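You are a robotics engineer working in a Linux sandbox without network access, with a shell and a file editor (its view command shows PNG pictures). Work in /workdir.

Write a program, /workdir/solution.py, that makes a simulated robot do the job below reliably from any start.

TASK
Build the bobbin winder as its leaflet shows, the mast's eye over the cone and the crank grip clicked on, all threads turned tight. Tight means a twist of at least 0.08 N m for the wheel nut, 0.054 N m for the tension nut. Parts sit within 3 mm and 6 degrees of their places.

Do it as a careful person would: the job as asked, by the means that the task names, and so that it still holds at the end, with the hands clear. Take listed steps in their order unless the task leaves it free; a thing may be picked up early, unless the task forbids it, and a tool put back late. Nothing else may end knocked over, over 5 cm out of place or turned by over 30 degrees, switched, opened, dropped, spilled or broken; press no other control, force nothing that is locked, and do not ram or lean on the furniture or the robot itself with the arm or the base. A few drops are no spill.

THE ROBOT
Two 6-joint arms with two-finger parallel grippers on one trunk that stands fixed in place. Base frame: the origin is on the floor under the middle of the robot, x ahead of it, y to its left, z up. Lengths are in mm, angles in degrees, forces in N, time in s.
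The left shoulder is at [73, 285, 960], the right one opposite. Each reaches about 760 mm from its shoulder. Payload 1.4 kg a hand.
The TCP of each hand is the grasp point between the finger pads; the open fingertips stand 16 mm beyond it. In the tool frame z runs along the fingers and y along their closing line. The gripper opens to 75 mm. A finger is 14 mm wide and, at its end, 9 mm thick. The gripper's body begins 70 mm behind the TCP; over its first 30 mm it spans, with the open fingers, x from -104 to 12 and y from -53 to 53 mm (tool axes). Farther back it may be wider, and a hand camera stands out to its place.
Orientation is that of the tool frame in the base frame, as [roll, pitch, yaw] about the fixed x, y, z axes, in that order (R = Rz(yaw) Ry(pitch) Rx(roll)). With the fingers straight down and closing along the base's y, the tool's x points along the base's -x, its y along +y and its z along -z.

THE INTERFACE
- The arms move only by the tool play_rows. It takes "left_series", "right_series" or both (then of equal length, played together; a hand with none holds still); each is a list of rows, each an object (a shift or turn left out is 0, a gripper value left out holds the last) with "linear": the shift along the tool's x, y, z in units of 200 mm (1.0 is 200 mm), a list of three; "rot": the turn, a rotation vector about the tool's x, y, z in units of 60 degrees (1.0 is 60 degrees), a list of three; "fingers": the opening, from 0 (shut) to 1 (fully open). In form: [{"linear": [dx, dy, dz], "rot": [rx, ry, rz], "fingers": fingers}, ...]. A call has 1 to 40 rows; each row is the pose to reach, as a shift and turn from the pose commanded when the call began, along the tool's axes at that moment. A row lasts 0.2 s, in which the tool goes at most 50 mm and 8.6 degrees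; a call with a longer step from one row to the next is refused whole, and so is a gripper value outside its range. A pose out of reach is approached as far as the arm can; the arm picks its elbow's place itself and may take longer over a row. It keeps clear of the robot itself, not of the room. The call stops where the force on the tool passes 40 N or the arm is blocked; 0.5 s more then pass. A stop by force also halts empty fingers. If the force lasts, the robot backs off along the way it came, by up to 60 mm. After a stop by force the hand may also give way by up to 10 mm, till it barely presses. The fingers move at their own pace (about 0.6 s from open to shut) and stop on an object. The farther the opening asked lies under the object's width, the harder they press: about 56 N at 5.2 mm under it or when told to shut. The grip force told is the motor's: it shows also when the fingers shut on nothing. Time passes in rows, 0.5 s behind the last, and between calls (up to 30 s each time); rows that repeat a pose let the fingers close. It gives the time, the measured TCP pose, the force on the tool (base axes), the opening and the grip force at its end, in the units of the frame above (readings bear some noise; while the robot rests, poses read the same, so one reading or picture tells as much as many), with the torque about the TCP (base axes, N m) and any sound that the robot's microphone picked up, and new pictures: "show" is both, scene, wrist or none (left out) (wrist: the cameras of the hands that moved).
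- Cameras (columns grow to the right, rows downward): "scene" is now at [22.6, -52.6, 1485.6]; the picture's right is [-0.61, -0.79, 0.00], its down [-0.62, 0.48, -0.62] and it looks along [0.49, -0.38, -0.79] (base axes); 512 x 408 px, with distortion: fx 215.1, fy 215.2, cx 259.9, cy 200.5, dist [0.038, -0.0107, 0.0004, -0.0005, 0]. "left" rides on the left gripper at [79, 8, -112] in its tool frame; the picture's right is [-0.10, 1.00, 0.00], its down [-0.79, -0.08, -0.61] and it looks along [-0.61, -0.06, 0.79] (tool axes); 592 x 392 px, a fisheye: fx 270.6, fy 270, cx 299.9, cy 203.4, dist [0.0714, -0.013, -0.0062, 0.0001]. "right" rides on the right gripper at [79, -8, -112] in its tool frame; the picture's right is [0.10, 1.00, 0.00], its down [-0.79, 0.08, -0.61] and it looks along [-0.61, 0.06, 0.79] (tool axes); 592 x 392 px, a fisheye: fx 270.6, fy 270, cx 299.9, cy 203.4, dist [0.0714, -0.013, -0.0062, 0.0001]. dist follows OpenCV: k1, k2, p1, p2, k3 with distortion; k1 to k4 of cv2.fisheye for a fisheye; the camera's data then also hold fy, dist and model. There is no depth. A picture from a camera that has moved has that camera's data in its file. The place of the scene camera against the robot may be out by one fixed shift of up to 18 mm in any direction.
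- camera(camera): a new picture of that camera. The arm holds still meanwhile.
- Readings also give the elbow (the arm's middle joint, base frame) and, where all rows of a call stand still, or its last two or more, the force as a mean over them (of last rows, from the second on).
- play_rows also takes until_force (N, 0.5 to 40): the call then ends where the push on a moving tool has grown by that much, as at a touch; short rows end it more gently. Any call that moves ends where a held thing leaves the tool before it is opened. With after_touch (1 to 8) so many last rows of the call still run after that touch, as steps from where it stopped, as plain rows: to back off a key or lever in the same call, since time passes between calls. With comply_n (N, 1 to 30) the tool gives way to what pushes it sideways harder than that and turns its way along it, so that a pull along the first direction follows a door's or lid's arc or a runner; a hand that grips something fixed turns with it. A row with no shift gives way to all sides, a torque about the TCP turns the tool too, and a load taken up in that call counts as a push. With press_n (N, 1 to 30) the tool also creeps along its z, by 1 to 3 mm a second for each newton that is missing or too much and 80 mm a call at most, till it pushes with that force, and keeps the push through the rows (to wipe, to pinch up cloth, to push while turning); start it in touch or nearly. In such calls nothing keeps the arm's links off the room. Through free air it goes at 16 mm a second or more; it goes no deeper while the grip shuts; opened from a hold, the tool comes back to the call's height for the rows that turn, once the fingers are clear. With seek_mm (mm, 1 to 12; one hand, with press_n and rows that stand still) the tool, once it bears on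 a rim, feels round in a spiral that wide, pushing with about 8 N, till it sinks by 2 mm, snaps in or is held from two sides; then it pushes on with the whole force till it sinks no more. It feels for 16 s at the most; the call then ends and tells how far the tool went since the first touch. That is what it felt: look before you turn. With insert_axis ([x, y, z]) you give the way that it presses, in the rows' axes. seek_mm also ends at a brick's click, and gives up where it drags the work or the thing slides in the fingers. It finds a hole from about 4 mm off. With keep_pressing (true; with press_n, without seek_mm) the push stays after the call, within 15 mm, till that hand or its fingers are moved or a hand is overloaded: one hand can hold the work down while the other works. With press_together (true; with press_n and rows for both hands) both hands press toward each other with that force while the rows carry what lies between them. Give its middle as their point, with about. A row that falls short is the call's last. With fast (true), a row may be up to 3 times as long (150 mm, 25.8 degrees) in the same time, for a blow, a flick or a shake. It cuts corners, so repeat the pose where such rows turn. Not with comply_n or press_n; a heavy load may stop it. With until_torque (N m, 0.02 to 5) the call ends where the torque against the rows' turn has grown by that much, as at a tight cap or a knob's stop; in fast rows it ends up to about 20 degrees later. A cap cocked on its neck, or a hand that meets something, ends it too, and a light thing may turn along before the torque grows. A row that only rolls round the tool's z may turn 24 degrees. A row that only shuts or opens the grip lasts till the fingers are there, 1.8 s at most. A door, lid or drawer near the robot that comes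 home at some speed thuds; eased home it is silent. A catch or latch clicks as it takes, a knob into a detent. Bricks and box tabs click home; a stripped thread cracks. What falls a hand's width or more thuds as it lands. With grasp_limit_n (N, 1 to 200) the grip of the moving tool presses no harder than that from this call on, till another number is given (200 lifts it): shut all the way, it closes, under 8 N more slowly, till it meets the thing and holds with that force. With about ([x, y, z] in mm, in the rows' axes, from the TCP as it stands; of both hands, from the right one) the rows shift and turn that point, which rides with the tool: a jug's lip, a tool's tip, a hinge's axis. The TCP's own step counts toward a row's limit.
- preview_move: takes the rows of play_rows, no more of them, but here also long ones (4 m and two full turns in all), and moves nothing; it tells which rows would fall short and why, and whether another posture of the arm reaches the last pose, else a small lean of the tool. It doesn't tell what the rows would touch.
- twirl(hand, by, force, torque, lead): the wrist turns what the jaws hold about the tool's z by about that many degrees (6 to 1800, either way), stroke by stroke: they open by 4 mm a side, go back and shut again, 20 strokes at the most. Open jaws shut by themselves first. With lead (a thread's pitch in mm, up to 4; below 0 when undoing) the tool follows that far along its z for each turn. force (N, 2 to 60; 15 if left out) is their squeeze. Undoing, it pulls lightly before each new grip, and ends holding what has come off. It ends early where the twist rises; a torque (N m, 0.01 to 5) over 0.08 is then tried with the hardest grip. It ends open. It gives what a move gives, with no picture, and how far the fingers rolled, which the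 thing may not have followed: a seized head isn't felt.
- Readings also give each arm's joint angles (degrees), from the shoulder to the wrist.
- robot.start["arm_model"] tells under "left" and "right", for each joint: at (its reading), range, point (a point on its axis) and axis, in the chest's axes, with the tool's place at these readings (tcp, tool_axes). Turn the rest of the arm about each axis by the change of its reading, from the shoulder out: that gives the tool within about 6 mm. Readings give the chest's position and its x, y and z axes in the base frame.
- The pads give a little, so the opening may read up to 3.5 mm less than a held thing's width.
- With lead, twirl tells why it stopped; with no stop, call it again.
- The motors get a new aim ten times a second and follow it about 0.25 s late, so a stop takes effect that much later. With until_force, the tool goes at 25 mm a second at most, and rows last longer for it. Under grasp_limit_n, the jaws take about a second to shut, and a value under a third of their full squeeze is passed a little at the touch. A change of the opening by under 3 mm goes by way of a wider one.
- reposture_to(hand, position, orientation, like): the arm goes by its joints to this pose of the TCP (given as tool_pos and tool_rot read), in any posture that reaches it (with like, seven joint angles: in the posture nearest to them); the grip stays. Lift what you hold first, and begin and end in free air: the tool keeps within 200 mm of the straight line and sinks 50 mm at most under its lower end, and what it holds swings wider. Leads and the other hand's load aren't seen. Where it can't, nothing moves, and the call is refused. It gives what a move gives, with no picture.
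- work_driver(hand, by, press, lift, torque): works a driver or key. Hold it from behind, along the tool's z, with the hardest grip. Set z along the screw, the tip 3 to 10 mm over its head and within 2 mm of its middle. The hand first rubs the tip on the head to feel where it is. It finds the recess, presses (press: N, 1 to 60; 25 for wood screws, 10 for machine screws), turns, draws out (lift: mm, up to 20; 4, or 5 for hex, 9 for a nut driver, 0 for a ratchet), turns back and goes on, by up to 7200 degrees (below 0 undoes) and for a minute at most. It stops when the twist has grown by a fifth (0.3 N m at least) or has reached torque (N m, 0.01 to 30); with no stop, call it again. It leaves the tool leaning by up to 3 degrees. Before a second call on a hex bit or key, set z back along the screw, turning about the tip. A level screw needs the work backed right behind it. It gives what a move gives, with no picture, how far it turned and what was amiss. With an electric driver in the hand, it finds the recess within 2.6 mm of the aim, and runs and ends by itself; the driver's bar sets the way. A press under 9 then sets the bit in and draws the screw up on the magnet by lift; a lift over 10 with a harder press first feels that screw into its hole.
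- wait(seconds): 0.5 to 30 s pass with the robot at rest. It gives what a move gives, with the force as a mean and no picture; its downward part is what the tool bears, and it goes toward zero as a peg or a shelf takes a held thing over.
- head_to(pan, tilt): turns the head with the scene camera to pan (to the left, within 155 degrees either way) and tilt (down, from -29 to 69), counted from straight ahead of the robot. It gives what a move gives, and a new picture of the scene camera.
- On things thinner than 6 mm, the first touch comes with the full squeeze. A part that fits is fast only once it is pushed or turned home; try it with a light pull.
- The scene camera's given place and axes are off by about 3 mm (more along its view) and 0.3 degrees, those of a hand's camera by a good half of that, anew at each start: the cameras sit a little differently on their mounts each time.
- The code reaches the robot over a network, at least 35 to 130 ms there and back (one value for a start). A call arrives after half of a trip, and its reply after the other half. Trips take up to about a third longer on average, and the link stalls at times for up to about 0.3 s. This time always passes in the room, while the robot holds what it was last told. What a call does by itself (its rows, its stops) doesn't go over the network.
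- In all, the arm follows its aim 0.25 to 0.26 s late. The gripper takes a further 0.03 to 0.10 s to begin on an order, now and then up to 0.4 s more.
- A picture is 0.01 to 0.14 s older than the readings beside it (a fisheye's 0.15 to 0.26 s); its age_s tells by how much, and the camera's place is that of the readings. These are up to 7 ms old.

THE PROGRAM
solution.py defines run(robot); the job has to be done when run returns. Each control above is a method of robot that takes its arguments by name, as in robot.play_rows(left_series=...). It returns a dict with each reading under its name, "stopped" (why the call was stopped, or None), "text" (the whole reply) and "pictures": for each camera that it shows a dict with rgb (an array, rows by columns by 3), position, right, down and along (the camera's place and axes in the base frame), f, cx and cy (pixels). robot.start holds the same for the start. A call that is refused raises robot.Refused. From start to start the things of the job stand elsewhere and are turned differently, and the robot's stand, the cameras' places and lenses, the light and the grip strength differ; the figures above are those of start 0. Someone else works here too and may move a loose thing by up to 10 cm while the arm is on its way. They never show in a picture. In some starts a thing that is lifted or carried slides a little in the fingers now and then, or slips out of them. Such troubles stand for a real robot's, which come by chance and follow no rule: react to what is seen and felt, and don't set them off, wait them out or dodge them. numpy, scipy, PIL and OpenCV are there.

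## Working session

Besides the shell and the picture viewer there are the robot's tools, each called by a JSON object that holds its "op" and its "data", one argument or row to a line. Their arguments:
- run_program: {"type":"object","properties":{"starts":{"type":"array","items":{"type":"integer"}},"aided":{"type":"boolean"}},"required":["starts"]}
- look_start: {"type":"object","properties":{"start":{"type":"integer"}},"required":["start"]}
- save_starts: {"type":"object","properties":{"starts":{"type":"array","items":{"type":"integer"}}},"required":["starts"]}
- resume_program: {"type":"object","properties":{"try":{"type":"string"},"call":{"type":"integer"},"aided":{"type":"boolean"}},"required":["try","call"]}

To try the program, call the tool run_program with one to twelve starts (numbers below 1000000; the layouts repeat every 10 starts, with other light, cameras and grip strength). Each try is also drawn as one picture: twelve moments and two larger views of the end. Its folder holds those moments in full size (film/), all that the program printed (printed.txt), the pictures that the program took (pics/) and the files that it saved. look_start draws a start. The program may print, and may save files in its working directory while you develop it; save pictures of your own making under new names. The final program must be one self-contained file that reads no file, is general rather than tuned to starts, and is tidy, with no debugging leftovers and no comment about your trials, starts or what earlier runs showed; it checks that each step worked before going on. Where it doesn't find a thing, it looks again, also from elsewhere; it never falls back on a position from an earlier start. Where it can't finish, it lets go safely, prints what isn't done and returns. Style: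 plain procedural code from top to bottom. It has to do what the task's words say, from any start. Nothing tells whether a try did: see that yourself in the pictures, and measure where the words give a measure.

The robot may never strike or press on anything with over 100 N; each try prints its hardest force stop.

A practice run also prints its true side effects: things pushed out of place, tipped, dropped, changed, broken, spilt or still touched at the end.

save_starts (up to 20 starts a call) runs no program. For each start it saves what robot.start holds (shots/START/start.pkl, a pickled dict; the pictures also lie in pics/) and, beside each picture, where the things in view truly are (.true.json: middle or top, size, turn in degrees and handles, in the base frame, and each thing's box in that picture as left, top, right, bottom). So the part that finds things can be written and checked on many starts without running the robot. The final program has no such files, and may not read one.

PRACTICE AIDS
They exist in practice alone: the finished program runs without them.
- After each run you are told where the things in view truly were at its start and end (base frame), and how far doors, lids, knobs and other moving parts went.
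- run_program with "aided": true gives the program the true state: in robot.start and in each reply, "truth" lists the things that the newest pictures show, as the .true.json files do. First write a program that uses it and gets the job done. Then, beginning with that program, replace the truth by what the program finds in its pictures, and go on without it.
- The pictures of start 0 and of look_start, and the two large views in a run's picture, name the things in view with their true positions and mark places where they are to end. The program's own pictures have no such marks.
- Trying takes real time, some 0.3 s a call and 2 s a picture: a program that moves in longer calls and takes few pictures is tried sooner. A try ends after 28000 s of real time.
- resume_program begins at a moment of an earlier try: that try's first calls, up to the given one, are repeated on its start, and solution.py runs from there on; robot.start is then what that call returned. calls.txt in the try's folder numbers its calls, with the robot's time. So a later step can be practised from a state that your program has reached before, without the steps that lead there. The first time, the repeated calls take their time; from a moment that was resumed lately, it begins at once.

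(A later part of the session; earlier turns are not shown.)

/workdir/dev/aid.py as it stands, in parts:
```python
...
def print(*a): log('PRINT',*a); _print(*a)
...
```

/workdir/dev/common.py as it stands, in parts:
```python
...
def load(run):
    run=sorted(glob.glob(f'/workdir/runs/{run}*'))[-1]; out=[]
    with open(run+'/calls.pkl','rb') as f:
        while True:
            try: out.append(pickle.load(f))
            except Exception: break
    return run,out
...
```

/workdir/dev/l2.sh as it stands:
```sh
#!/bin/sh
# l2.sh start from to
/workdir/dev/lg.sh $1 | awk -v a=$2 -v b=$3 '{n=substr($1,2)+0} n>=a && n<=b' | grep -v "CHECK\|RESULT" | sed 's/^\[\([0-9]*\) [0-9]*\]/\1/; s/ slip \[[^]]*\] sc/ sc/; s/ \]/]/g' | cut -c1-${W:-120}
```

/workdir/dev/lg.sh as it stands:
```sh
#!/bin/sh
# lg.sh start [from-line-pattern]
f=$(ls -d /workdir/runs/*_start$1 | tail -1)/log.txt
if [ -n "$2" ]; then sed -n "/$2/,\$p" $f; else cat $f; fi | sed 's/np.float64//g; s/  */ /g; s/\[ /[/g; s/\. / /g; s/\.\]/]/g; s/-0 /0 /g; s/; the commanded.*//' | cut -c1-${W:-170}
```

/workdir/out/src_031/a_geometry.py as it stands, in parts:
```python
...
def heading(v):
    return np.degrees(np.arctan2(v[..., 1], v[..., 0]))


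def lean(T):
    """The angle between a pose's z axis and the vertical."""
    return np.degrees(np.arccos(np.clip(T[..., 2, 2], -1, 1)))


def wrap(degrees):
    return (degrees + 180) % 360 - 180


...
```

```bash
cd /workdir; W=150 dev/l2.sh 122 756 1200 | head -150
```

```text
756 picked w 2.3 sc 0.61 slip [-1.3 -0.2 -4.4 0.2 -2.2 0.4] err [-3.5 -1.1 0.2 2]
756 work yaw -0.0 stroke 0.0 tilt 50
759 near [0.8 0.7 15.1] true [-1.5 4.8 15.1 1] sc 0.58 0.65
761 near [-1.1 0.1 4.9] true [-4.1 5.7 4.8 0] sc 0.46 0.71
762 in? False [1.7 0.2 -1]
763 touch [2.2 -0.6 -0.5] true [-1.2 4.8 0.1 1] sc 0.49 0.66
764 rub [-0.2 0.1] 2.0 [-0.6 -1.5 -0.3]
764 in? False [-0.6 -1.5 -0.3]
765 rub [0.2 1] 2.7 [0.2 -1.8 0.1]
765 in? False [0.2 -1.8 0.1]
765 withdraw
770 near [-3.4 -1.1 13.8] true [-9.5 7.9 15 2] sc 0.53 0.65
773 push 4 [2.4 0.5 -2.9]
773 in? False [2.4 0.5 -2.9]
774 touch [3.3 1.8 0.3] true [-3.6 11.7 -0.2 3] sc 0.51 0.7
775 rub [-0.8 -0.3] 2.2 [-0.4 0.9 0.4]
775 in? False [-0.4 0.9 0.4]
776 rub [-0.6 -0.8] 2.9 [-0.2 0.6 0.5]
776 in? False [-0.2 0.6 0.5]
776 withdraw
781 near [1.3 -0.1 13.3] true [-0.9 8.9 12.2 2] sc 0.53 0.69
783 in? False [0.5 -1.4 -0.6]
784 touch [-0.8 -0.2 0.2] true [-3 10 -0.9 1] sc 0.49 0.65
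785 rub [-0.7 -0.2] 2.4 [-0.2 -2.4 0.3]
785 in? False [-0.2 -2.4 0.3]
786 rub [-0.6 1.2] 3.1 [-0.6 -0.6 0.2]
786 in? False [-0.6 -0.6 0.2]
786 withdraw
791 near [-0.2 -2.5 15.1] true [-4 6.6 13.7 2] sc 0.55 0.68
793 in? False [1 -0.8 -0.9]
794 touch [0.1 -0.5 0] true [-3.8 8 -0.8 2] sc 0.49 0.64
795 rub [-0.7 -0.1] 2.6 [0.8 -1.9 0.3]
795 in? False [0.8 -1.9 0.3]
796 rub [-1.2 1] 3.3 [-1.7 -2 0.3]
796 in? False [-1.7 -2 0.3]
796 withdraw
801 near [-0.2 0 14.4] true [-7.3 8.7 13 2] sc 0.52 0.64
803 in? False [-0.4 -0.8 -0.6]
804 touch [-1.3 0.5 0.4] true [-9.4 11.3 -1 2] sc 0.51 0.7
805 rub [-0.4 -0.2] 2.8 [0 0.6 0.2]
805 in? False [0 0.6 0.2]
806 rub [-0.5 -0.6] 3.5 [1.1 -0.3 0.2]
806 in? False [1.1 -0.3 0.2]
806 withdraw
811 near [-1.4 -0.7 12.4] true [-3.4 9.8 12.5 2] sc 0.57 0.67
814 push 4 [2.6 0.1 -3.3]
814 in? False [2.6 0.1 -3.3]
815 touch [2.7 0.4 0.1] true [2.2 8.5 -1.3 3] sc 0.5 0.62
816 rub [-1 -0.3] 3.0 [-0.3 -1.7 0.7]
816 in? False [-0.3 -1.7 0.7]
817 rub [-0.8 0.7] 3.7 [-1.5 -2.2 0.4]
817 in? False [-1.5 -2.2 0.4]
817 withdraw
822 near [-0.6 -0.8 15.2] true [-6 7.9 14.2 3] sc 0.52 0.65
824 in? False [-1.8 0 -0.9]
825 touch [-2.4 0.8 0.3] true [-8.5 11.4 -0.7 2] sc 0.5 0.68
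826 rub [-0.5 -0.5] 3.2 [0.1 0.3 0.5]
826 in? False [0.1 0.3 0.5]
827 rub [-0.6 -0.7] 3.9 [-0.2 0 0.6]
827 in? False [-0.2 0 0.6]
827 withdraw
832 near [-2.5 0.2 15.3] true [-5 10.6 12.6 2] sc 0.54 0.65
832 withdraw
834 PRINT Trying the mast again: the mast didn't go on
834 PRINT The left hand didn't get clear: there is no place for the mast
837 STEP mast 2
837 work yaw 0.0 stroke 0.0 tilt 50
838 takeover moved [0.1 0.3 -0.7 0.4 -0.1 0] 3.2
840 near [-0.1 -0.8 14.7] true [-4.2 9.2 12.9 2] sc 0.52 0.68
842 near [-1.3 -1.2 2.9] true [-5.3 9 3.4 2] sc 0.56 0.68
844 push 4 [5.3 0 -3.7]
844 in? True [5.3 0 -3.7]
846 push 3 [-4.1 -2.5 -3.3]
847 touch [-4.6 -4 -2.1] true [-7.7 5.8 -0.9 1] sc 0.53 0.66
848 rub [0 0] 2.0 [0.8 -2.4 -2]
850 push 5 [-1.3 -2.5 -3]
851 touch [-2.3 -1.6 -0.1] true [-5.4 9.3 -1.5 1] sc 0.52 0.61
851 lowered False
852 touch [-2.1 -1.7 0] true [-5.1 9 -1.5 1] sc 0.49 0.6
853 rub [0.7 0.6] 2.0 [1.2 -0.8 1]
853 in? False [1.2 -0.8 1]
854 rub [0 1.1] 2.7 [0.6 -1.5 1.8]
854 in? False [0.6 -1.5 1.8]
854 withdraw
859 near [0.9 -1.6 13.8] true [-1.7 7.6 14.5 2] sc 0.57 0.63
862 push 4 [4.7 1.5 -3.3]
862 in? False [4.7 1.5 -3.3]
863 touch [6.1 2.3 0] true [0.1 11.8 -1.2 3] sc 0.46 0.61
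864 rub [-0.5 0.2] 2.2 [-0.7 0.5 0.3]
864 in? False [-0.7 0.5 0.3]
865 rub [-0.1 -0.2] 2.9 [0.8 0.8 0.4]
865 in? False [0.8 0.8 0.4]
865 withdraw
870 near [-3.6 -1 15.6] true [-9.1 9.5 14.1 3] sc 0.53 0.68
872 in? False [-0.9 -0.4 0.1]
873 touch [-1.4 2.7 0.3] true [-7.3 13 -0.7 3] sc 0.51 0.68
874 rub [-0.2 -0.4] 2.4 [-0.2 1.6 0.5]
874 in? False [-0.2 1.6 0.5]
875 rub [-0.1 -1.3] 3.1 [0 -1.1 0.7]
875 in? False [0 -1.1 0.7]
875 withdraw
880 near [-1 -2.3 14.5] true [-5.5 7 12.8 2] sc 0.52 0.67
882 in? False [1.6 -2.8 -0.8]
883 touch [0.9 -0.3 -0.3] true [-3.7 7.7 -0.8 2] sc 0.53 0.68
884 rub [-0.4 -0.3] 2.6 [0.3 -0.8 0]
884 in? False [0.3 -0.8 0]
885 rub [-0.6 0.1] 3.3 [-1.4 0.2 0]
885 in? False [-1.4 0.2 0]
885 withdraw
890 near [-3.2 -1.8 15.6] true [-5.3 7.3 13.9 2] sc 0.58 0.67
892 in? False [-0.4 -0.5 -0.9]
893 touch [-0.4 -0.7 0.4] true [-1.9 8.4 -1 2] sc 0.51 0.66
894 rub [-0.3 -0.2] 2.8 [-2 -2.4 0.6]
894 in? False [-2 -2.4 0.6]
895 rub [0.9 1.2] 3.5 [1 -1.3 0.6]
895 in? False [1 -1.3 0.6]
895 withdraw
900 near [-1.6 -3.8 16.8] true [-7.7 5.3 13.8 2] sc 0.55 0.65
902 in? False [-1.3 -1 0.6]
903 touch [-0.8 0.7 0.2] true [-8.2 10.7 -0.7 2] sc 0.48 0.61
904 rub [-0.1 -0.3] 3.0 [0.1 0.5 0]
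904 in? False [0.1 0.5 0]
905 rub [-0.2 -0.6] 3.7 [1.1 -1.4 -0.1]
905 in? False [1.1 -1.4 -0.1]
905 withdraw
910 near [-4.4 -2 14.1] true [-6.7 6.5 12.7 3] sc 0.57 0.67
912 in? False [0.8 -1.5 -0.9]
913 touch [0.7 -1.2 -0.3] true [-1.2 7.1 -0.6 3] sc 0.51 0.66
914 rub [-0.3 -0.1] 3.2 [0.1 -2 -0.2]
914 in? False [0.1 -2 -0.2]
915 rub [-0.3 1.1] 3.9 [0.5 -1.7 -0.4]
915 in? False [0.5 -1.7 -0.4]
915 withdraw
920 near [-2.8 -1.5 15.7] true [-2 7.1 12.6 3] sc 0.56 0.64
920 withdraw
922 PRINT Trying the mast again: the mast didn't go on
925 STEP mast 3
925 work yaw -0.0 stroke 0.0 tilt 50
928 near [-0.4 -0.3 14.8] true [-4.1 9.1 12.9 3] sc 0.55 0.66
930 near [-0.7 -1.5 6.3] true [-4.7 6.9 4.6 2] sc 0.55 0.68
931 in? False [2 -1 -0.5]
932 touch [1 1 -0.2] true [-2.4 9.9 -1.7 3] sc 0.52 0.62
933 rub [0 0.2] 2.0 [-0.3 0.6 -0.1]
933 in? False [-0.3 0.6 -0.1]
934 rub [0.1 -0.2] 2.7 [0.5 0.5 0.2]
934 in? False [0.5 0.5 0.2]
934 withdraw
939 near [1.6 -3 15] true [-3.7 5.6 13 3] sc 0.58 0.67
941 in? False [1.2 -0.1 -0.3]
942 touch [-0.6 2.4 0.4] true [-5.7 11.1 -1.6 3] sc 0.51 0.57
```

```bash
cd /workdir; cat dev/pics.py dev/heldmast.py dev/common.py dev/hook.py; W=150 dev/l2.sh 122 640 757 | tail -40
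```

```text
# pics.py run:n,n ... : raw pictures with the last held fit
exec(open('/workdir/dev/common.py').read())
ims=[]; sc=float(os.environ.get('SC',1))
for arg in sys.argv[1:]:
    r,ns=arg.split(':'); run,L=load(r); allv=[e[1] for e in L if e[0]=='view']
    for n in map(int,ns.split(',')):
        n=min(allv,key=lambda m:abs(m-n)); v=get_view(run,L,n); im=canvas(v,sc,.8); txt=''
        fs=[e for e in L if e[0]=='fit' and e[1]==n and isinstance(e[2],str)]; best={}
        for e in fs:
            if e[2] not in best or e[5]>=best[e[2]][5]: best[e[2]]=e
        for (k,e),col in zip(best.items(),[(0,255,0),(0,0,255),(255,255,0),(255,0,255)]*5):
            v.T=e[7]; txt+=f' {k} {e[5]:.2f}/{e[6]}'
            if not os.environ.get('RAW'): draw(im,v,SHAPES[k],e[4],sc,col,e[8],9)
        ims.append(label(im[::-1,::-1] if os.environ.get('FLIP') else im,f'{r[-2:]}:{n}{txt}'))
sheet(ims,int(os.environ.get('COLS',3)))
exec(open('/workdir/dev/common.py').read())
def episode(r,ns,kind='mast'):
    run,L=load(r)
    f=[e for e in L if e[0]=='fit' and e[2]==kind and e[1]<ns[0] and e[5]>0.42][-1]; v=get_view(run,L,f[1]); h=v.hand
    g=[e for e in L if e[0]=='call' and f[1]<e[1]<ns[0] and e[3].get(h+'_series') and e[3][h+'_series'][-1].get('fingers')==0][0]
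    prev=[e for e in L if e[0]=='call' and e[1]<g[1] and 'clock' in e[4]][-1]
    a=job.arms[h]; a.q=joints_for(h,reading(prev[4],h),AS_READ); before=inv(tool(h))@f[4]
    part=Record(kind=kind,shape=SHAPES[kind],slid=0.,clearness=.6,T=None); note_hold(part,before,shift(0,0,(inv(before)@[0,0,PAD,1])[2]-PAD)); print('pad at',apply(inv(before),(0,0,PAD)).round(1))
    return run,L,h,part
def truth(L,n,name):
    e=[e for e in L if e[0]=='call' and e[1]<=n and any(t['name']==name for t in e[4].get('truth',[]))][-1]; return [t for t in e[4]['truth'] if t['name']==name][0]
if __name__=='__main__':
  ims=[]
  for r,ns in [('025_start70',[1130,1132,1134]),('025_start78',[1388,1390,1392,1401]),('025_start74',[1163,1165]),('025_start76',[1144,1146]),('025_start74',[1208,1210]),('025_start76',[1189,1191])]:
    run,L,h,part=episode(r,ns); st,_=pickle.load(open(sorted(glob.glob(run+'/ckpt_*'),key=lambda f:int(f.split('_')[-1][:-4]))[-1],'rb'))
    job.base=st['base']; job.things=[t for t in st['things'] if t.kind!='mast']; job.sightings=[]; job.rng=np.random.default_rng(0); g0=part.grasped
    for n in ns:
        n=min([e[1] for e in L if e[0]=='view'],key=lambda m:abs(m-n)); v=get_view(run,L,n); job.arms[h].holds=part
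        b=sight_base(v,keep=False) if n!=ns[0] else None
        if b and b.score>.5: v.T=job.base.T@inv(b.T)@v.T
        f=sight_held(v,part)
        if n==ns[0]: part.clearness=f.score
        txt=f'{r[-2:]}:{n} sc {f.score:.2f} '+str(step_of(shift(0,0,-PAD)@part.in_hand@inv(g0)@shift(0,0,PAD)).round(1))
        if b:
            t=truth(L,n,'thread mast'); tb=truth(L,n,'winder base'); B=shift(*tb['centre'][:2],TABLE)@turn('z',tb['yaw']); E=inv(job.base.T)@f.T
            txt+=f' base {b.score:.2f}/{b.count} err {(apply(E,(-29,-20.5,79))-apply(inv(B),t["centre"])).round(1)} tilt {lean(E):.1f}/{t["tilt"]} yaw {heading(E[:3,0]):.0f}/{wrap(t["yaw"]-tb["yaw"]):.0f}'
        print(txt); im=canvas(v,2,.8); draw(im,v,part.shape,f.T,2,r=10); ims.append(label(im[:480,170:800] if pixels(v,apply(f.T,(*MAST_EYE,155)))[0]<300 else im[:480,400:1030],txt[:16]))
  sheet([ims[i] for i in (0,3,4,7,8,9,10,11,13)],3)
import sys,glob,pickle,time,os
for f in sorted(glob.glob('/workdir/src/*.py')): exec(compile(open(f).read(),f,'exec'),globals())
np.set_printoptions(precision=2,suppress=True,linewidth=200)
def canvas(view,sc=2,g=.7):
    im=cv2.resize(view.rgb[...,::-1],None,fx=sc,fy=sc,interpolation=cv2.INTER_CUBIC); return (255*(im/255.)**g).astype(np.uint8)
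def dots(im,uv,sc,col=(0,255,0),r=12):
    for p in np.reshape(uv,(-1,2)):
        if abs(p).max()<2000: cv2.circle(im,tuple(np.round(((p+.5)*sc-.5)*16).astype(int)),r,col,-1,cv2.LINE_AA,4)
def draw(im,view,shape,T,sc,col=(0,255,0),cover=(),r=12): dots(im,visible_edges(view,shape,T,cover)[1],sc,col,r)
def sheet(ims,cols,name='/workdir/out/a.png'):
    H=max(i.shape[0] for i in ims);W=max(i.shape[1] for i in ims)
    ims=[np.pad(i,((0,H-i.shape[0]),(0,W-i.shape[1]),(0,0))) for i in ims]
    while len(ims)%cols: ims.append(ims[0]*0)
    cv2.imwrite(name,np.vstack([np.hstack(ims[i:i+cols]) for i in range(0,len(ims),cols)]))
def label(im,t,at=(3,14),col=(0,255,255)):
    im=np.ascontiguousarray(im); cv2.putText(im,str(t),tuple(map(int,at)),0,.45,col,1,cv2.LINE_AA); return im
def load(run):
    run=sorted(glob.glob(f'/workdir/runs/{run}*'))[-1]; out=[]
    with open(run+'/calls.pkl','rb') as f:
        while True:
            try: out.append(pickle.load(f))
            except Exception: break
    return run,out
def get_view(run,L,n,hand=None):
    v=[e for e in L if e[0]=='view' and e[1]==n and (hand is None or e[2]['hand']==hand)][-1]; d=v[2]; cam=d['hand'] or 'scene'
    ns=[e[1] for e in L if e[0]=='call' and cam in e[4]['pictures']]; fs=sorted(glob.glob(f'{run}/pics/*_{cam}.png'),key=lambda f:int(os.path.basename(f).split('_')[0]))
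    pic=dict([e for e in L if e[0]=='call' and e[1]==n][0][4]['pictures'][cam]); pic['rgb']=cv2.imread(fs[ns.index(n)-len(ns)])[...,::-1].copy()
    job.arms={h:Record(fault=f if len(f)==14 else np.r_[f+np.r_[0,-1.7,1.5,-1.4,np.zeros(8)],0,0],mount=m,q=d.get('q'),play=d.get('play'),width=d.get('width'),holds=None) for h,(f,m) in v[3].items()}
    view=view_of(pic,d['hand']); view.n=n; return view
def reading(r,h): return pose(Rotation.from_euler('xyz',r[h+'_tool_rot'],degrees=True).as_matrix(),r[h+'_tool_pos'])
def crop(v,shape,T,p,half=13,size=220,raw=False,cover=(),more=()):
    c=pixels(v,apply(T,p)); d=norm(apply(T,p)-v.T[:3,3]); hp=half*270/d; sc=size/2/hp
    M=np.array([[sc,0,size/2-sc*c[0]],[0,sc,size/2-sc*c[1]]]); im=cv2.warpAffine(v.rgb[...,::-1],M,(size,size),flags=cv2.INTER_CUBIC).astype(float)
    lo,hi=np.percentile(im,[1,98]); im=(255*np.clip((im-lo*.6)/(hi-lo*.6+1),0,1)**.8).astype(np.uint8)
    if not raw:
        for (sh,TT,cv),col in zip([(shape,T,cover)]+list(more),[(0,0,255),(0,255,0),(255,255,0),(255,0,255)]*9):
            for u in visible_edges(v,sh,TT,cv)[1]:
                if abs(M@np.r_[u,1]).max()<2000: cv2.circle(im,tuple(np.round((M@np.r_[u,1])*16).astype(int)),13,col,-1,cv2.LINE_AA,4)
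    return im[::-1,::-1].copy()
def dimfit(make,P,free,items,spread,iters=4,prior=1.5):
    """items: records with view,T,cover. Gauss-Newton on the shape's numbers with poses free."""
    from scipy.spatial import cKDTree
    P=dict(P); P0=dict(P)
    for it in range(iters):
        H=np.eye(len(free))/prior**2; g=np.array([(P0[k]-P[k])/prior**2 for k in free]); sc=[]
        for m in items:
            v=m.view; T0=getattr(m,'T0',m.T); f=fit_edges(v,lambda at:visible_edges(v,make(P),at,m.cover),m.T,spread,(3,2,2),T0); m.T=f.T; m.score=f.score; sc.append(f.score)
            E,uv,nn=visible_edges(v,make(P),m.T,m.cover)
            if len(E)<10: continue
            reach=3 if it<iters-2 else 2
            off,con=nearest_edges(v.rgb.astype(np.float32),uv,nn,reach); w=np.clip(con/.06,0,1)**2/(1+(off/(.3*reach+.2))**2)**2*E[:,9]
            moved=project(v,apply(inv(v.T)@m.T,E[:,:3]+.05*np.eye(3)[:,None])); sl=np.sum((moved-uv)*nn,-1).T/.05
            Jp=np.column_stack([np.radians(np.cross(E[:,:3],sl)),sl]); Jd=[]
            for k in free:
                E2=outline(v,make({**P,k:P[k]+.05}),m.T); d,i=cKDTree(np.c_[E2[:,:3],E2[:,6:9]*2]).query(np.c_[E[:,:3],E[:,6:9]*2]); dd=E2[i,:3]-E[:,:3]; dd-=np.sum(dd*E[:,3:6],1,keepdims=True)*E[:,3:6]
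                Jd.append(np.where(norm(dd,axis=1)<.08,np.sum(dd*sl,1)/.05,0))
            Jd=np.array(Jd).T; A=Jp.T@(Jp*w[:,None])+np.diag(1/np.square(spread)); B=Jp.T@(Jd*w[:,None])
            H+=Jd.T@(Jd*w[:,None])-B.T@np.linalg.solve(A,B); g+=Jd.T@(w*off)-B.T@np.linalg.solve(A,Jp.T@(w*off)-step_of(inv(T0)@m.T)/np.square(spread))
        st=np.linalg.solve(H,g)
        for k,s in zip(free,st): P[k]+=float(np.clip(1.3*s,-1,1))
    print('score',np.round(np.mean(sc),3),len(items),{k:(round(P[k],2),round(float(s),2)) for k,s in zip(free,np.sqrt(np.diag(inv(H))))})
    return P
def plot(series,W=330,H=330,title=''):
    im=np.full((H,W,3),255,np.uint8); P=np.vstack([np.c_[x,y] for x,y in series]); lo,hi=P.min(0),P.max(0); hi=np.maximum(hi,lo+1e-6)
    f=lambda p:np.c_[20+(p[:,0]-lo[0])/(hi[0]-lo[0])*(W-30),H-20-(p[:,1]-lo[1])/(hi[1]-lo[1])*(H-40)].astype(np.int32)
    for v in (0,):
        cv2.polylines(im,[f(np.array([[lo[0],v],[hi[0],v]])),f(np.array([[v,lo[1]],[v,hi[1]]]))],False,(200,200,200))
    for (x,y),c in zip(series,[(200,0,0),(0,0,200),(0,150,0),(150,0,150),(0,130,200)]*5):
        u=f(np.c_[x,y]); cv2.polylines(im,[u],False,c,1,cv2.LINE_AA)
        for p in u: cv2.circle(im,tuple(map(int,p)),2,c,-1)
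    return label(im,f'{title} x {lo[0]:.1f}..{hi[0]:.1f} y {lo[1]:.2f}..{hi[1]:.2f}',col=(0,0,0))

# ---- dev only
import pickle as _pk, time as _time, sys as _sys, traceback as _tb, os as _os
np.set_printoptions(precision=2,suppress=True,linewidth=200)
class _Proxy:
    def __init__(s,robot): s.r=robot; s.start=robot.start; s.Refused=robot.Refused; s.n=0; s.f=open('calls.pkl','wb'); s.truth={}; s.note('start',{},robot.start); s.last=robot.start
    def note(s,name,k,r):
        if r.get('truth'): s.newest=r['truth']
        for t in r.get('truth',[]):
            key=t['name']
            if key=='tension disc':
                ds=[k_ for k_ in s.truth if k_.startswith(key)]; near=[k_ for k_ in ds if norm(np.subtract(s.truth[k_]['centre'],t['centre']))<5]
                key=near[0] if near else key+str(len(ds))
            s.truth[key]=t
        rr=dict(r); rr['pictures']={c:{a:b for a,b in p.items() if a!='rgb'} for c,p in r.get('pictures',{}).items()}
        _pk.dump(('call',s.n,name,k,rr),s.f); s.f.flush(); s.last=r if 'clock' in r else s.last
    def __getattr__(s,name):
        def f(**k):
            s.n+=1; r=getattr(s.r,name)(**k); s.note(name,k,r); return r
        return f
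def log(*a):
    t=' '.join(str(round(float(x),2)) if isinstance(x,(float,np.floating)) else str(x) for x in a)
    with open('log.txt','a') as f: f.write(f'[{job.robot.n} {job.robot.last["clock"]:.0f}] {t}\n')
def save(*a): _pk.dump(a,job.robot.f); job.robot.f.flush()
_view_of=view_of
def view_of(picture,hand=None):
    v=_view_of(picture,hand); v.n=job.robot.n; save('view',v.n,{k:x for k,x in vars(v).items() if k not in('rgb','open','slopes','maps','tints')},{h:(a.fault,a.mount) for h,a in job.arms.items()}); return v
_fit=fit
def fit(view,shape,T,spread,search=0.,cover=(),guesses=(np.eye(4),)):
    f=_fit(view,shape,T,spread,search,cover,guesses); name=[k for k,x in SHAPES.items() if x is shape]; f.name=name
    if _sys._getframe(1).f_code.co_name not in _QUIET: save('fit',view.n,name[0] if name else shape,T,f.T,f.score,f.count,view.T,list(cover))
    return f
_QUIET=set()
def checkpoint(tag):
    log('CHECKPOINT',tag); st={k:v for k,v in vars(job).items() if k not in('robot',)}
    _pk.dump((st,job.robot.truth),open(f'ckpt_{job.robot.n}.pkl','wb'))
def restore(robot,path):
    st,truth=_pk.load(open(path,'rb')); vars(job).clear(); vars(job).update(st); job.robot=robot; robot.truth=truth; robot.n=int(path.split('_')[-1][:-4]); robot.newest=[]
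    for t in job.things:
        if t.kind in SHAPES and not getattr(t,'own_shape',False): t.shape=SHAPES[t.kind]
_run=globals().get('run')
def run(robot):
    p=_Proxy(robot); job.robot=p; t0=_time.process_time()
    try: (globals().get('main') or _run)(p)
    except Exception: log(_tb.format_exc()); print(_tb.format_exc()[-400:])
    log('END cpu',_time.process_time()-t0)
def sounds(): return [l for l in job.robot.last['text'].split(chr(10)) if not l.startswith(('left','right','chest','head','clock'))]
def resume(robot,run,n):
    restore(robot,_glob.glob(f'/workdir/runs/{run}_*/ckpt_{n}.pkl')[0]); r=robot.wait(seconds=0.5); was={h:a.q for h,a in job.arms.items()}; note_readings(r)
    for h in HANDS:
        if abs(was[h]-job.arms[h].q).max()>0.3: log('resume differs',h,job.arms[h].q-was[h]); take_over(h)
import glob as _glob
660 near [0.1 -0.1 13] true [1.3 -0.1 12.5 0] sc 0.7 0.0
662 touch [1.9 -0.2 -17.8] true [2 -0.9 -18.5 1] sc 0.69 0.65
664 touch [-0.9 2.1 -35.2] true [-2.1 1 -35.5 1] sc 0.62 0.65
666 touch [-0.5 -1.5 -52.3] true [-1.6 -1.2 -52.5 1] sc 0.61 0.67
668 touch [-0.9 -0.6 -62.6] true [-0.9 -0.6 -62.5 1] sc 0.66 0.66
670 touch [-0.8 -0.1 -66.4] true [-0.9 -0.6 -66.5 0] sc 0.65 0.71
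670 cone lowered True
674 seated True 1 seen [-1 -0.3 0.3] true [-0.9 -0.6 0.5 0]
674 STEP mast 0
674 turning [0 31 74 30]
685 inspect mast True [4.7 -1.7 0.5 92]
685 detour mast 60
685 pick mast right tilt 43 at [4 -6 86]
686 takeover moved [-0.2 0.3 -0.9 0.6 0.1 0.1] 21.3
688 see mast pick 0.6 0.91 [-3.1 0.3 -0.1]
691 see mast pick 0.29 0.93 [-0.1 0.6 -0.6]
696 picked w 2.3 sc 0.37 slip [-0.5 0.4 0.5 0 -0.1 -0.6] err [1.8 -1 -1.1 93]
704 laid mast [620 -237 746] err [0 -3.6 0.9 92]
708 takeover moved [0.1 0.3 -0.7 0.6 0 0] 1.1
713 inspect mast True [1.5 -5.1 0 92]
713 detour mast 60
713 pick mast right tilt -32 at [4 -7 62]
716 see mast pick 0.7 0.91 [-0.9 3.2 0.7]
720 see mast pick 0.57 0.89 [0.6 1 -0.5]
725 picked w 2.3 sc 0.84 slip [-0.7 -0.6 0.9 0.7 -1 -0.4] err [-0.5 -3.7 -0.6 92]
725 work yaw 90.0 stroke 0.0 tilt 60
728 near [-0.7 -4.2 17.9] true [-0.4 -4.2 17.7 2] sc 0.75 0.71
730 near [-0.4 0.2 6.2] true [-0.5 0.8 6.2 0] sc 0.73 0.67
731 in? True [1.2 2.3 -6.1]
735 push 4 [1.6 1.2 -25.1]
736 touch [-1.1 -0.5 -24.1] true [1.3 1.9 -23 2] sc 0.73 0.56
736 lowered True
743 seated True 2 seen [-0.3 0.1 0.2] true [-1.4 -0.8 0.2 2]
743 eye False 90.61
748 STEP mast 1
748 pick mast left tilt 49 at [7 -1 86]
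751 see mast pick 0.62 0.66 [1 -0.3 -0.3]
753 see mast pick 0.69 0.6 [-0.2 1 0.4]
756 picked w 2.3 sc 0.61 slip [-1.3 -0.2 -4.4 0.2 -2.2 0.4] err [-3.5 -1.1 0.2 2]
756 work yaw -0.0 stroke 0.0 tilt 50
```

```bash
cd /workdir; SC=1.3 COLS=2 python dev/pics.py 031_start122:753,756,759,840
```

```text
(no output)
```

View /workdir/out/a.png

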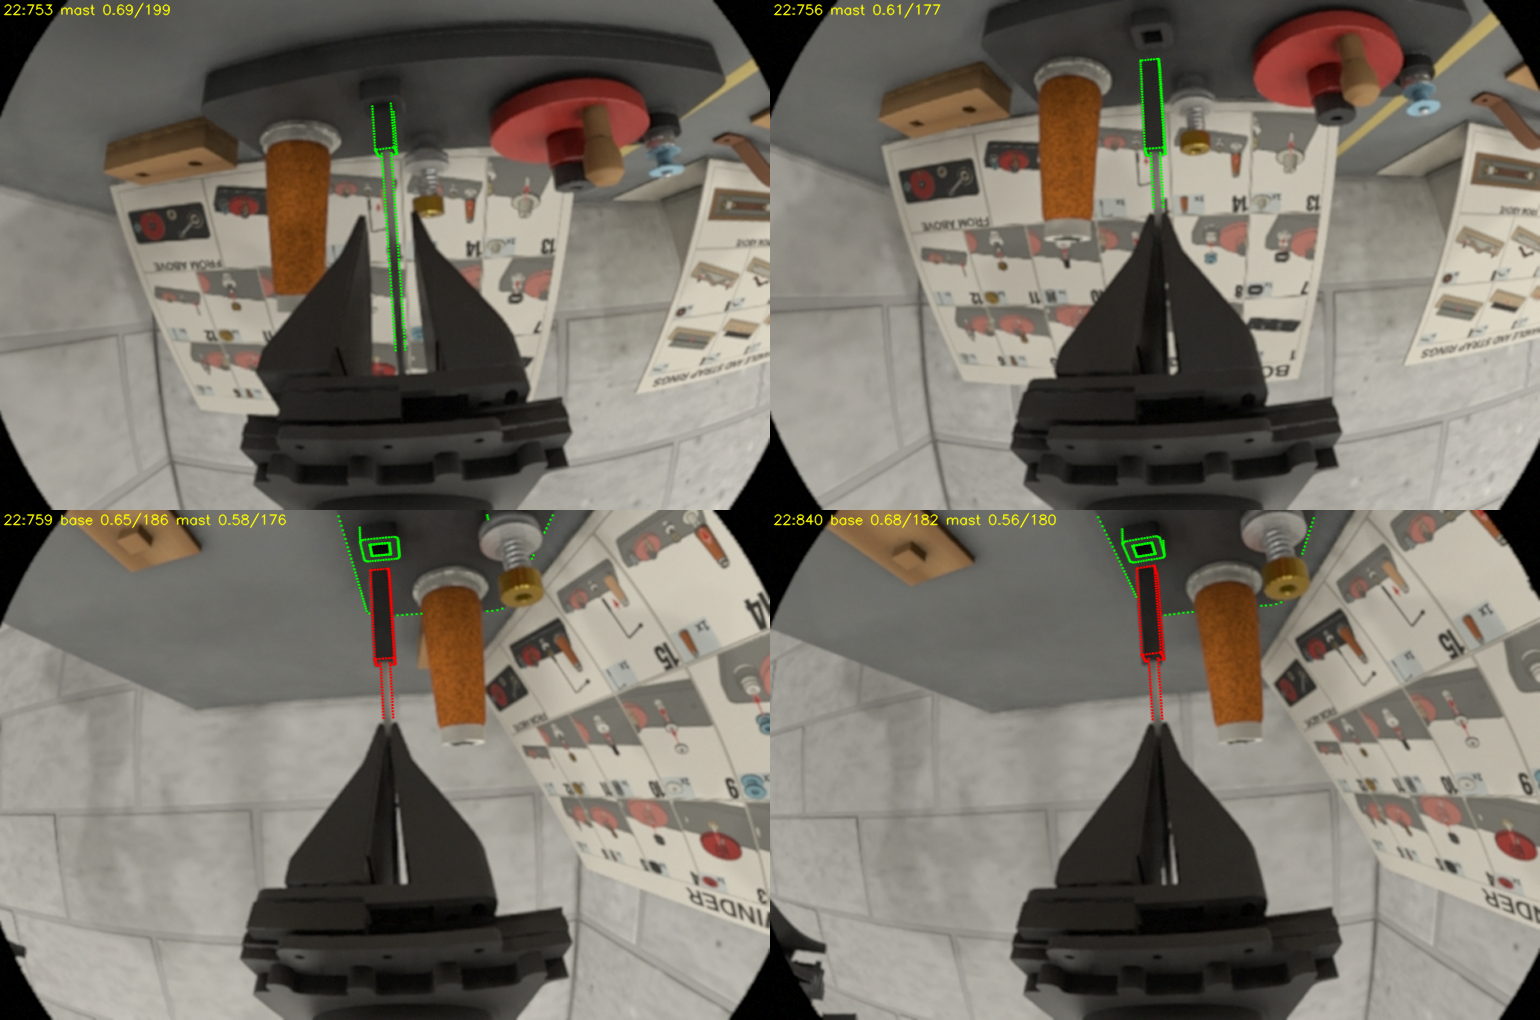

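```bash
cd /workdir; cat > dev/mastyaw.py <<'E'
exec(open('/workdir/dev/common.py').read())
def tr(e,name):
    return next((t for t in e[4].get('truth',[]) if t['name']==name),None)
for arg in sys.argv[1:]:
    r,a,b=arg.split(':'); run,L=load(r); B=None
    calls={e[1]:e for e in L if e[0]=='call'}
    for e in L:
        if e[0]=='call' and tr(e,'winder base'): B=tr(e,'winder base')
        if e[0]=='fit' and isinstance(e[2],str) and e[2]=='base' and e[5]>.5: Bs=e[4]
        if e[0]=='fit' and isinstance(e[2],str) and e[2]=='mast' and int(a)<=e[1]<=int(b) and np.allclose(e[3],e[4]):
            t=tr(calls[e[1]],'thread mast')
            if t: print(e[1],'sc %.2f'%e[5],'seen yaw %.1f lean %.1f'%(heading((inv(Bs)@e[4])[:3,0]),lean(e[4])),'true yaw %.1f tilt'%wrap(t['yaw']-B['yaw']),t['tilt'],t['centre'],t['size'])
E
python dev/mastyaw.py 031_start122:720:800 | head -24; python dev/mastyaw.py 031_start126:880:910
```

```text
725 sc 0.84 seen yaw -103.9 lean 93.2 true yaw -104.0 tilt 92 [552.0, -187.0, 789.0] [66.0, 49.0, 158.0]
728 sc 0.75 seen yaw 91.8 lean 1.8 true yaw 91.0 tilt 2 [557.0, 155.0, 867.0] [66.0, 49.0, 158.0]
730 sc 0.73 seen yaw 89.6 lean 0.4 true yaw 89.0 tilt 0 [558.0, 152.0, 855.0] [66.0, 49.0, 158.0]
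736 sc 0.73 seen yaw 88.8 lean 0.4 true yaw 90.0 tilt 2 [555.0, 152.0, 826.0] [66.0, 49.0, 158.0]
756 sc 0.61 seen yaw 85.8 lean 1.6 true yaw 80.0 tilt 2 [565.0, 153.0, 864.0] [66.0, 49.0, 158.0]
759 sc 0.58 seen yaw -0.2 lean 0.2 true yaw -8.0 tilt 1 [588.0, 110.0, 864.0] [66.0, 49.0, 158.0]
761 sc 0.46 seen yaw 0.6 lean 0.6 true yaw -9.0 tilt 0 [589.0, 109.0, 854.0] [66.0, 49.0, 158.0]
763 sc 0.49 seen yaw 0.1 lean 0.6 true yaw -10.0 tilt 1 [588.0, 110.0, 849.0] [66.0, 49.0, 158.0]
770 sc 0.53 seen yaw 5.4 lean 1.5 true yaw -13.0 tilt 2 [592.0, 108.0, 864.0] [66.0, 49.0, 158.0]
774 sc 0.51 seen yaw 1.4 lean 0.9 true yaw -18.0 tilt 3 [587.0, 104.0, 848.0] [66.0, 49.0, 158.0]
781 sc 0.53 seen yaw -2.2 lean 0.8 true yaw -19.0 tilt 2 [585.0, 105.0, 861.0] [66.0, 49.0, 158.0]
784 sc 0.49 seen yaw 1.6 lean 0.8 true yaw -17.0 tilt 1 [586.0, 107.0, 848.0] [66.0, 49.0, 158.0]
791 sc 0.55 seen yaw -1.1 lean 0.7 true yaw -18.0 tilt 2 [588.0, 106.0, 863.0] [66.0, 49.0, 158.0]
794 sc 0.49 seen yaw -3.6 lean 0.9 true yaw -17.0 tilt 2 [588.0, 105.0, 848.0] [66.0, 49.0, 158.0]
894 sc 0.68 seen yaw -114.3 lean 92.1 true yaw -113.0 tilt 92 [473.0, -78.0, 787.0] [66.0, 49.0, 158.0]
897 sc 0.54 seen yaw -1.2 lean 0.8 true yaw -2.0 tilt 1 [397.0, 274.0, 867.0] [66.0, 49.0, 158.0]
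899 sc 0.66 seen yaw -0.4 lean 0.4 true yaw -1.0 tilt 1 [396.0, 273.0, 856.0] [66.0, 49.0, 158.0]
903 sc 0.66 seen yaw -0.2 lean 0.5 true yaw -1.0 tilt 1 [396.0, 273.0, 849.0] [66.0, 49.0, 158.0]
907 sc 0.62 seen yaw 0.5 lean 1.9 true yaw 0.0 tilt 0 [395.0, 274.0, 849.0] [66.0, 49.0, 158.0]
908 sc 0.59 seen yaw 0.5 lean 1.8 true yaw 0.0 tilt 0 [395.0, 274.0, 849.0] [66.0, 49.0, 158.0]
```

```bash
cd /workdir; W=170 dev/lg.sh 126 | awk '{n=substr($1,2)+0} n>=880 && n<=960' | cut -c1-170; SC=1.3 COLS=2 python dev/pics.py 031_start126:889,894,897,903
```

```text
[884 1990] inspect mast True [2.4 1 -0.8 92 ]
[884 1990] pick mast right tilt -31 at [4 -7 84]
[887 2000] see mast pick 0.55 0.96 [-4.2 3.2 -0.2]
[889 2004] see mast pick 0.56 0.94 [0.4 0.4 -0.1]
[894 2012] picked w 2.0 sc 0.68 slip [-0.6 -0.1 0.6 1.7 0 -1.6] err [8 1.3 -2.2 92 ]
[894 2012] work yaw 0.0 stroke 0.0 tilt 60
[897 2023] near [0.4 1.8 18.1] true [2.4 -2.4 17.9 1 ] slip [1.6 0.7 -0.4] sc 0.54 0.85
[899 2028] near [-0.1 1.8 4.2] true [3.2 -3.7 7.2 1 ] slip [1.7 0.5 -2.4] sc 0.66 0.6
[900 2034] in? True [2 -3.2 -4.4]
[902 2038] push 3 [-0.4 2.3 -3.9]
[903 2038] touch [0 1.2 -2.3] true [3.5 -3.4 0.4 1 ] slip [2 -0.6 -0.8] sc 0.66 0.49
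[904 2050] rub [0 -0] 2.0 [-2.3 0.4 -2.1]
[906 2055] push 5 [-3.1 0.8 -3.7]
[907 2055] touch [-3.6 2.3 -3.2] true [0.7 -1.4 0.5 0 ] slip [1.6 0.9 -0.4] sc 0.62 0.44
[907 2055] lowered False
[908 2055] touch [-3.5 2.1 -3.2] true [0.7 -1.6 0.4 0 ] slip [1.6 0.7 -0.4] sc 0.59 0.44
[909 2069] rub [0.7 -0.9] 2.0 [-1.4 -0.4 -1.4]
[909 2069] in? False [-1.4 -0.4 -1.4]
[910 2078] rub [1.6 -0.6] 2.7 [-1.7 -1.3 -1.1]
[910 2078] in? False [-1.7 -1.3 -1.1]
[910 2078] withdraw
[915 2083] near [-2 1 16.3] true [2.3 -5.7 16.1 2 ] slip [1.5 0.6 -0.4] sc 0.59 0.83
[917 2091] in? False [0.5 -3.1 -0.4]
[918 2091] touch [2 -1.8 0 ] true [6.9 -9.3 -0.1 2 ] slip [1.8 -0.1 -0.2] sc 0.55 0.61
[919 2103] rub [0.3 -0.5] 2.2 [-3.1 0.3 0.2]
[919 2103] in? False [-3.1 0.3 0.2]
[920 2111] rub [2.2 -0.7] 2.9 [-1.2 -1.8 0.3]
[920 2111] in? False [-1.2 -1.8 0.3]
[920 2111] withdraw
[925 2116] near [-1.2 2.6 19.2] true [1.4 -1.7 19.6 1 ] slip [1.4 1.2 -0.3] sc 0.65 0.8
[927 2124] in? False [1.9 -1.6 -0.8]
[928 2124] touch [3 -2 0.2] true [4 -5 1 3] slip [1.4 1 -0.1] sc 0.55 0.59
[929 2135] rub [-0.3 -0.1] 2.4 [-1.6 -0.1 0.5]
[929 2135] in? False [-1.6 -0.1 0.5]
[930 2144] rub [0.7 0 ] 3.1 [-2.1 -1.3 -0.6]
[930 2144] in? False [-2.1 -1.3 -0.6]
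[930 2144] withdraw
[935 2148] near [-0.5 1.1 14.1] true [2.1 -5.1 14.2 3 ] slip [1.4 1 -0.1] sc 0.68 0.81
[937 2156] in? False [-0.1 -1.7 -0.5]
[938 2156] touch [0.4 -0.3 -0.6] true [3.1 -6.6 1 3 ] slip [1.3 1.4 -0.2] sc 0.67 0.62
[939 2168] rub [-0.4 0 ] 2.6 [-1.5 -0.1 0 ]
[939 2168] in? False [-1.5 -0.1 0 ]
[940 2176] rub [0.6 0 ] 3.3 [1.5 -6.5 -10.1]
[940 2176] in? True [1.5 -6.5 -10.1]
[942 2181] push 3 [-0.5 1.6 -11 ]
[943 2181] touch [-0.2 1.4 -11.3] true [3.3 -5.1 -9.5 8 ] slip [1.6 1.3 -0.5] sc 0.67 0.5
[944 2192] rub [0 -0] 2.0 [-2.3 -1 -10.9]
[946 2197] push 5 [-1.8 1.3 -12.4]
[947 2197] touch [-1.8 0.9 -13.8] true [2 -4.3 -9.6 9 ] slip [1.6 0.9 -1.9] sc 0.69 0.48
[949 2207] push 5 [-0.6 1.5 -13.9]
[950 2207] touch [-0.5 1.4 -13.9] true [2 -4 -9.6 9 ] slip [1.6 0.9 -1.9] sc 0.69 0.42
[951 2219] rub [0.7 -1.5] 2.5 [-0.8 -0.6 -13 ]
[953 2224] push 7 [-1.4 -1.5 -15.5]
[954 2224] touch [-1.4 -1.6 -13.9] true [2.3 -6.1 -9.7 11 ] slip [1.6 0.8 -0.4] sc 0.68 0.42
[956 2237] rub [0 -0] 3.0 [-2.4 -0.8 -13.7]
[958 2243] TEXT stopped in row 10 (right hand): the arm was blocked
[958 2243] push 9 [-3.1 7.4 -7.2]
[959 2243] touch [-3.1 5.8 -8.1] true [0.9 -0.4 -6.2 16 ] slip [1.7 0.7 -0.3] sc 0.59 0.63
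[959 2243] lowered False
[959 2243] withdraw
```

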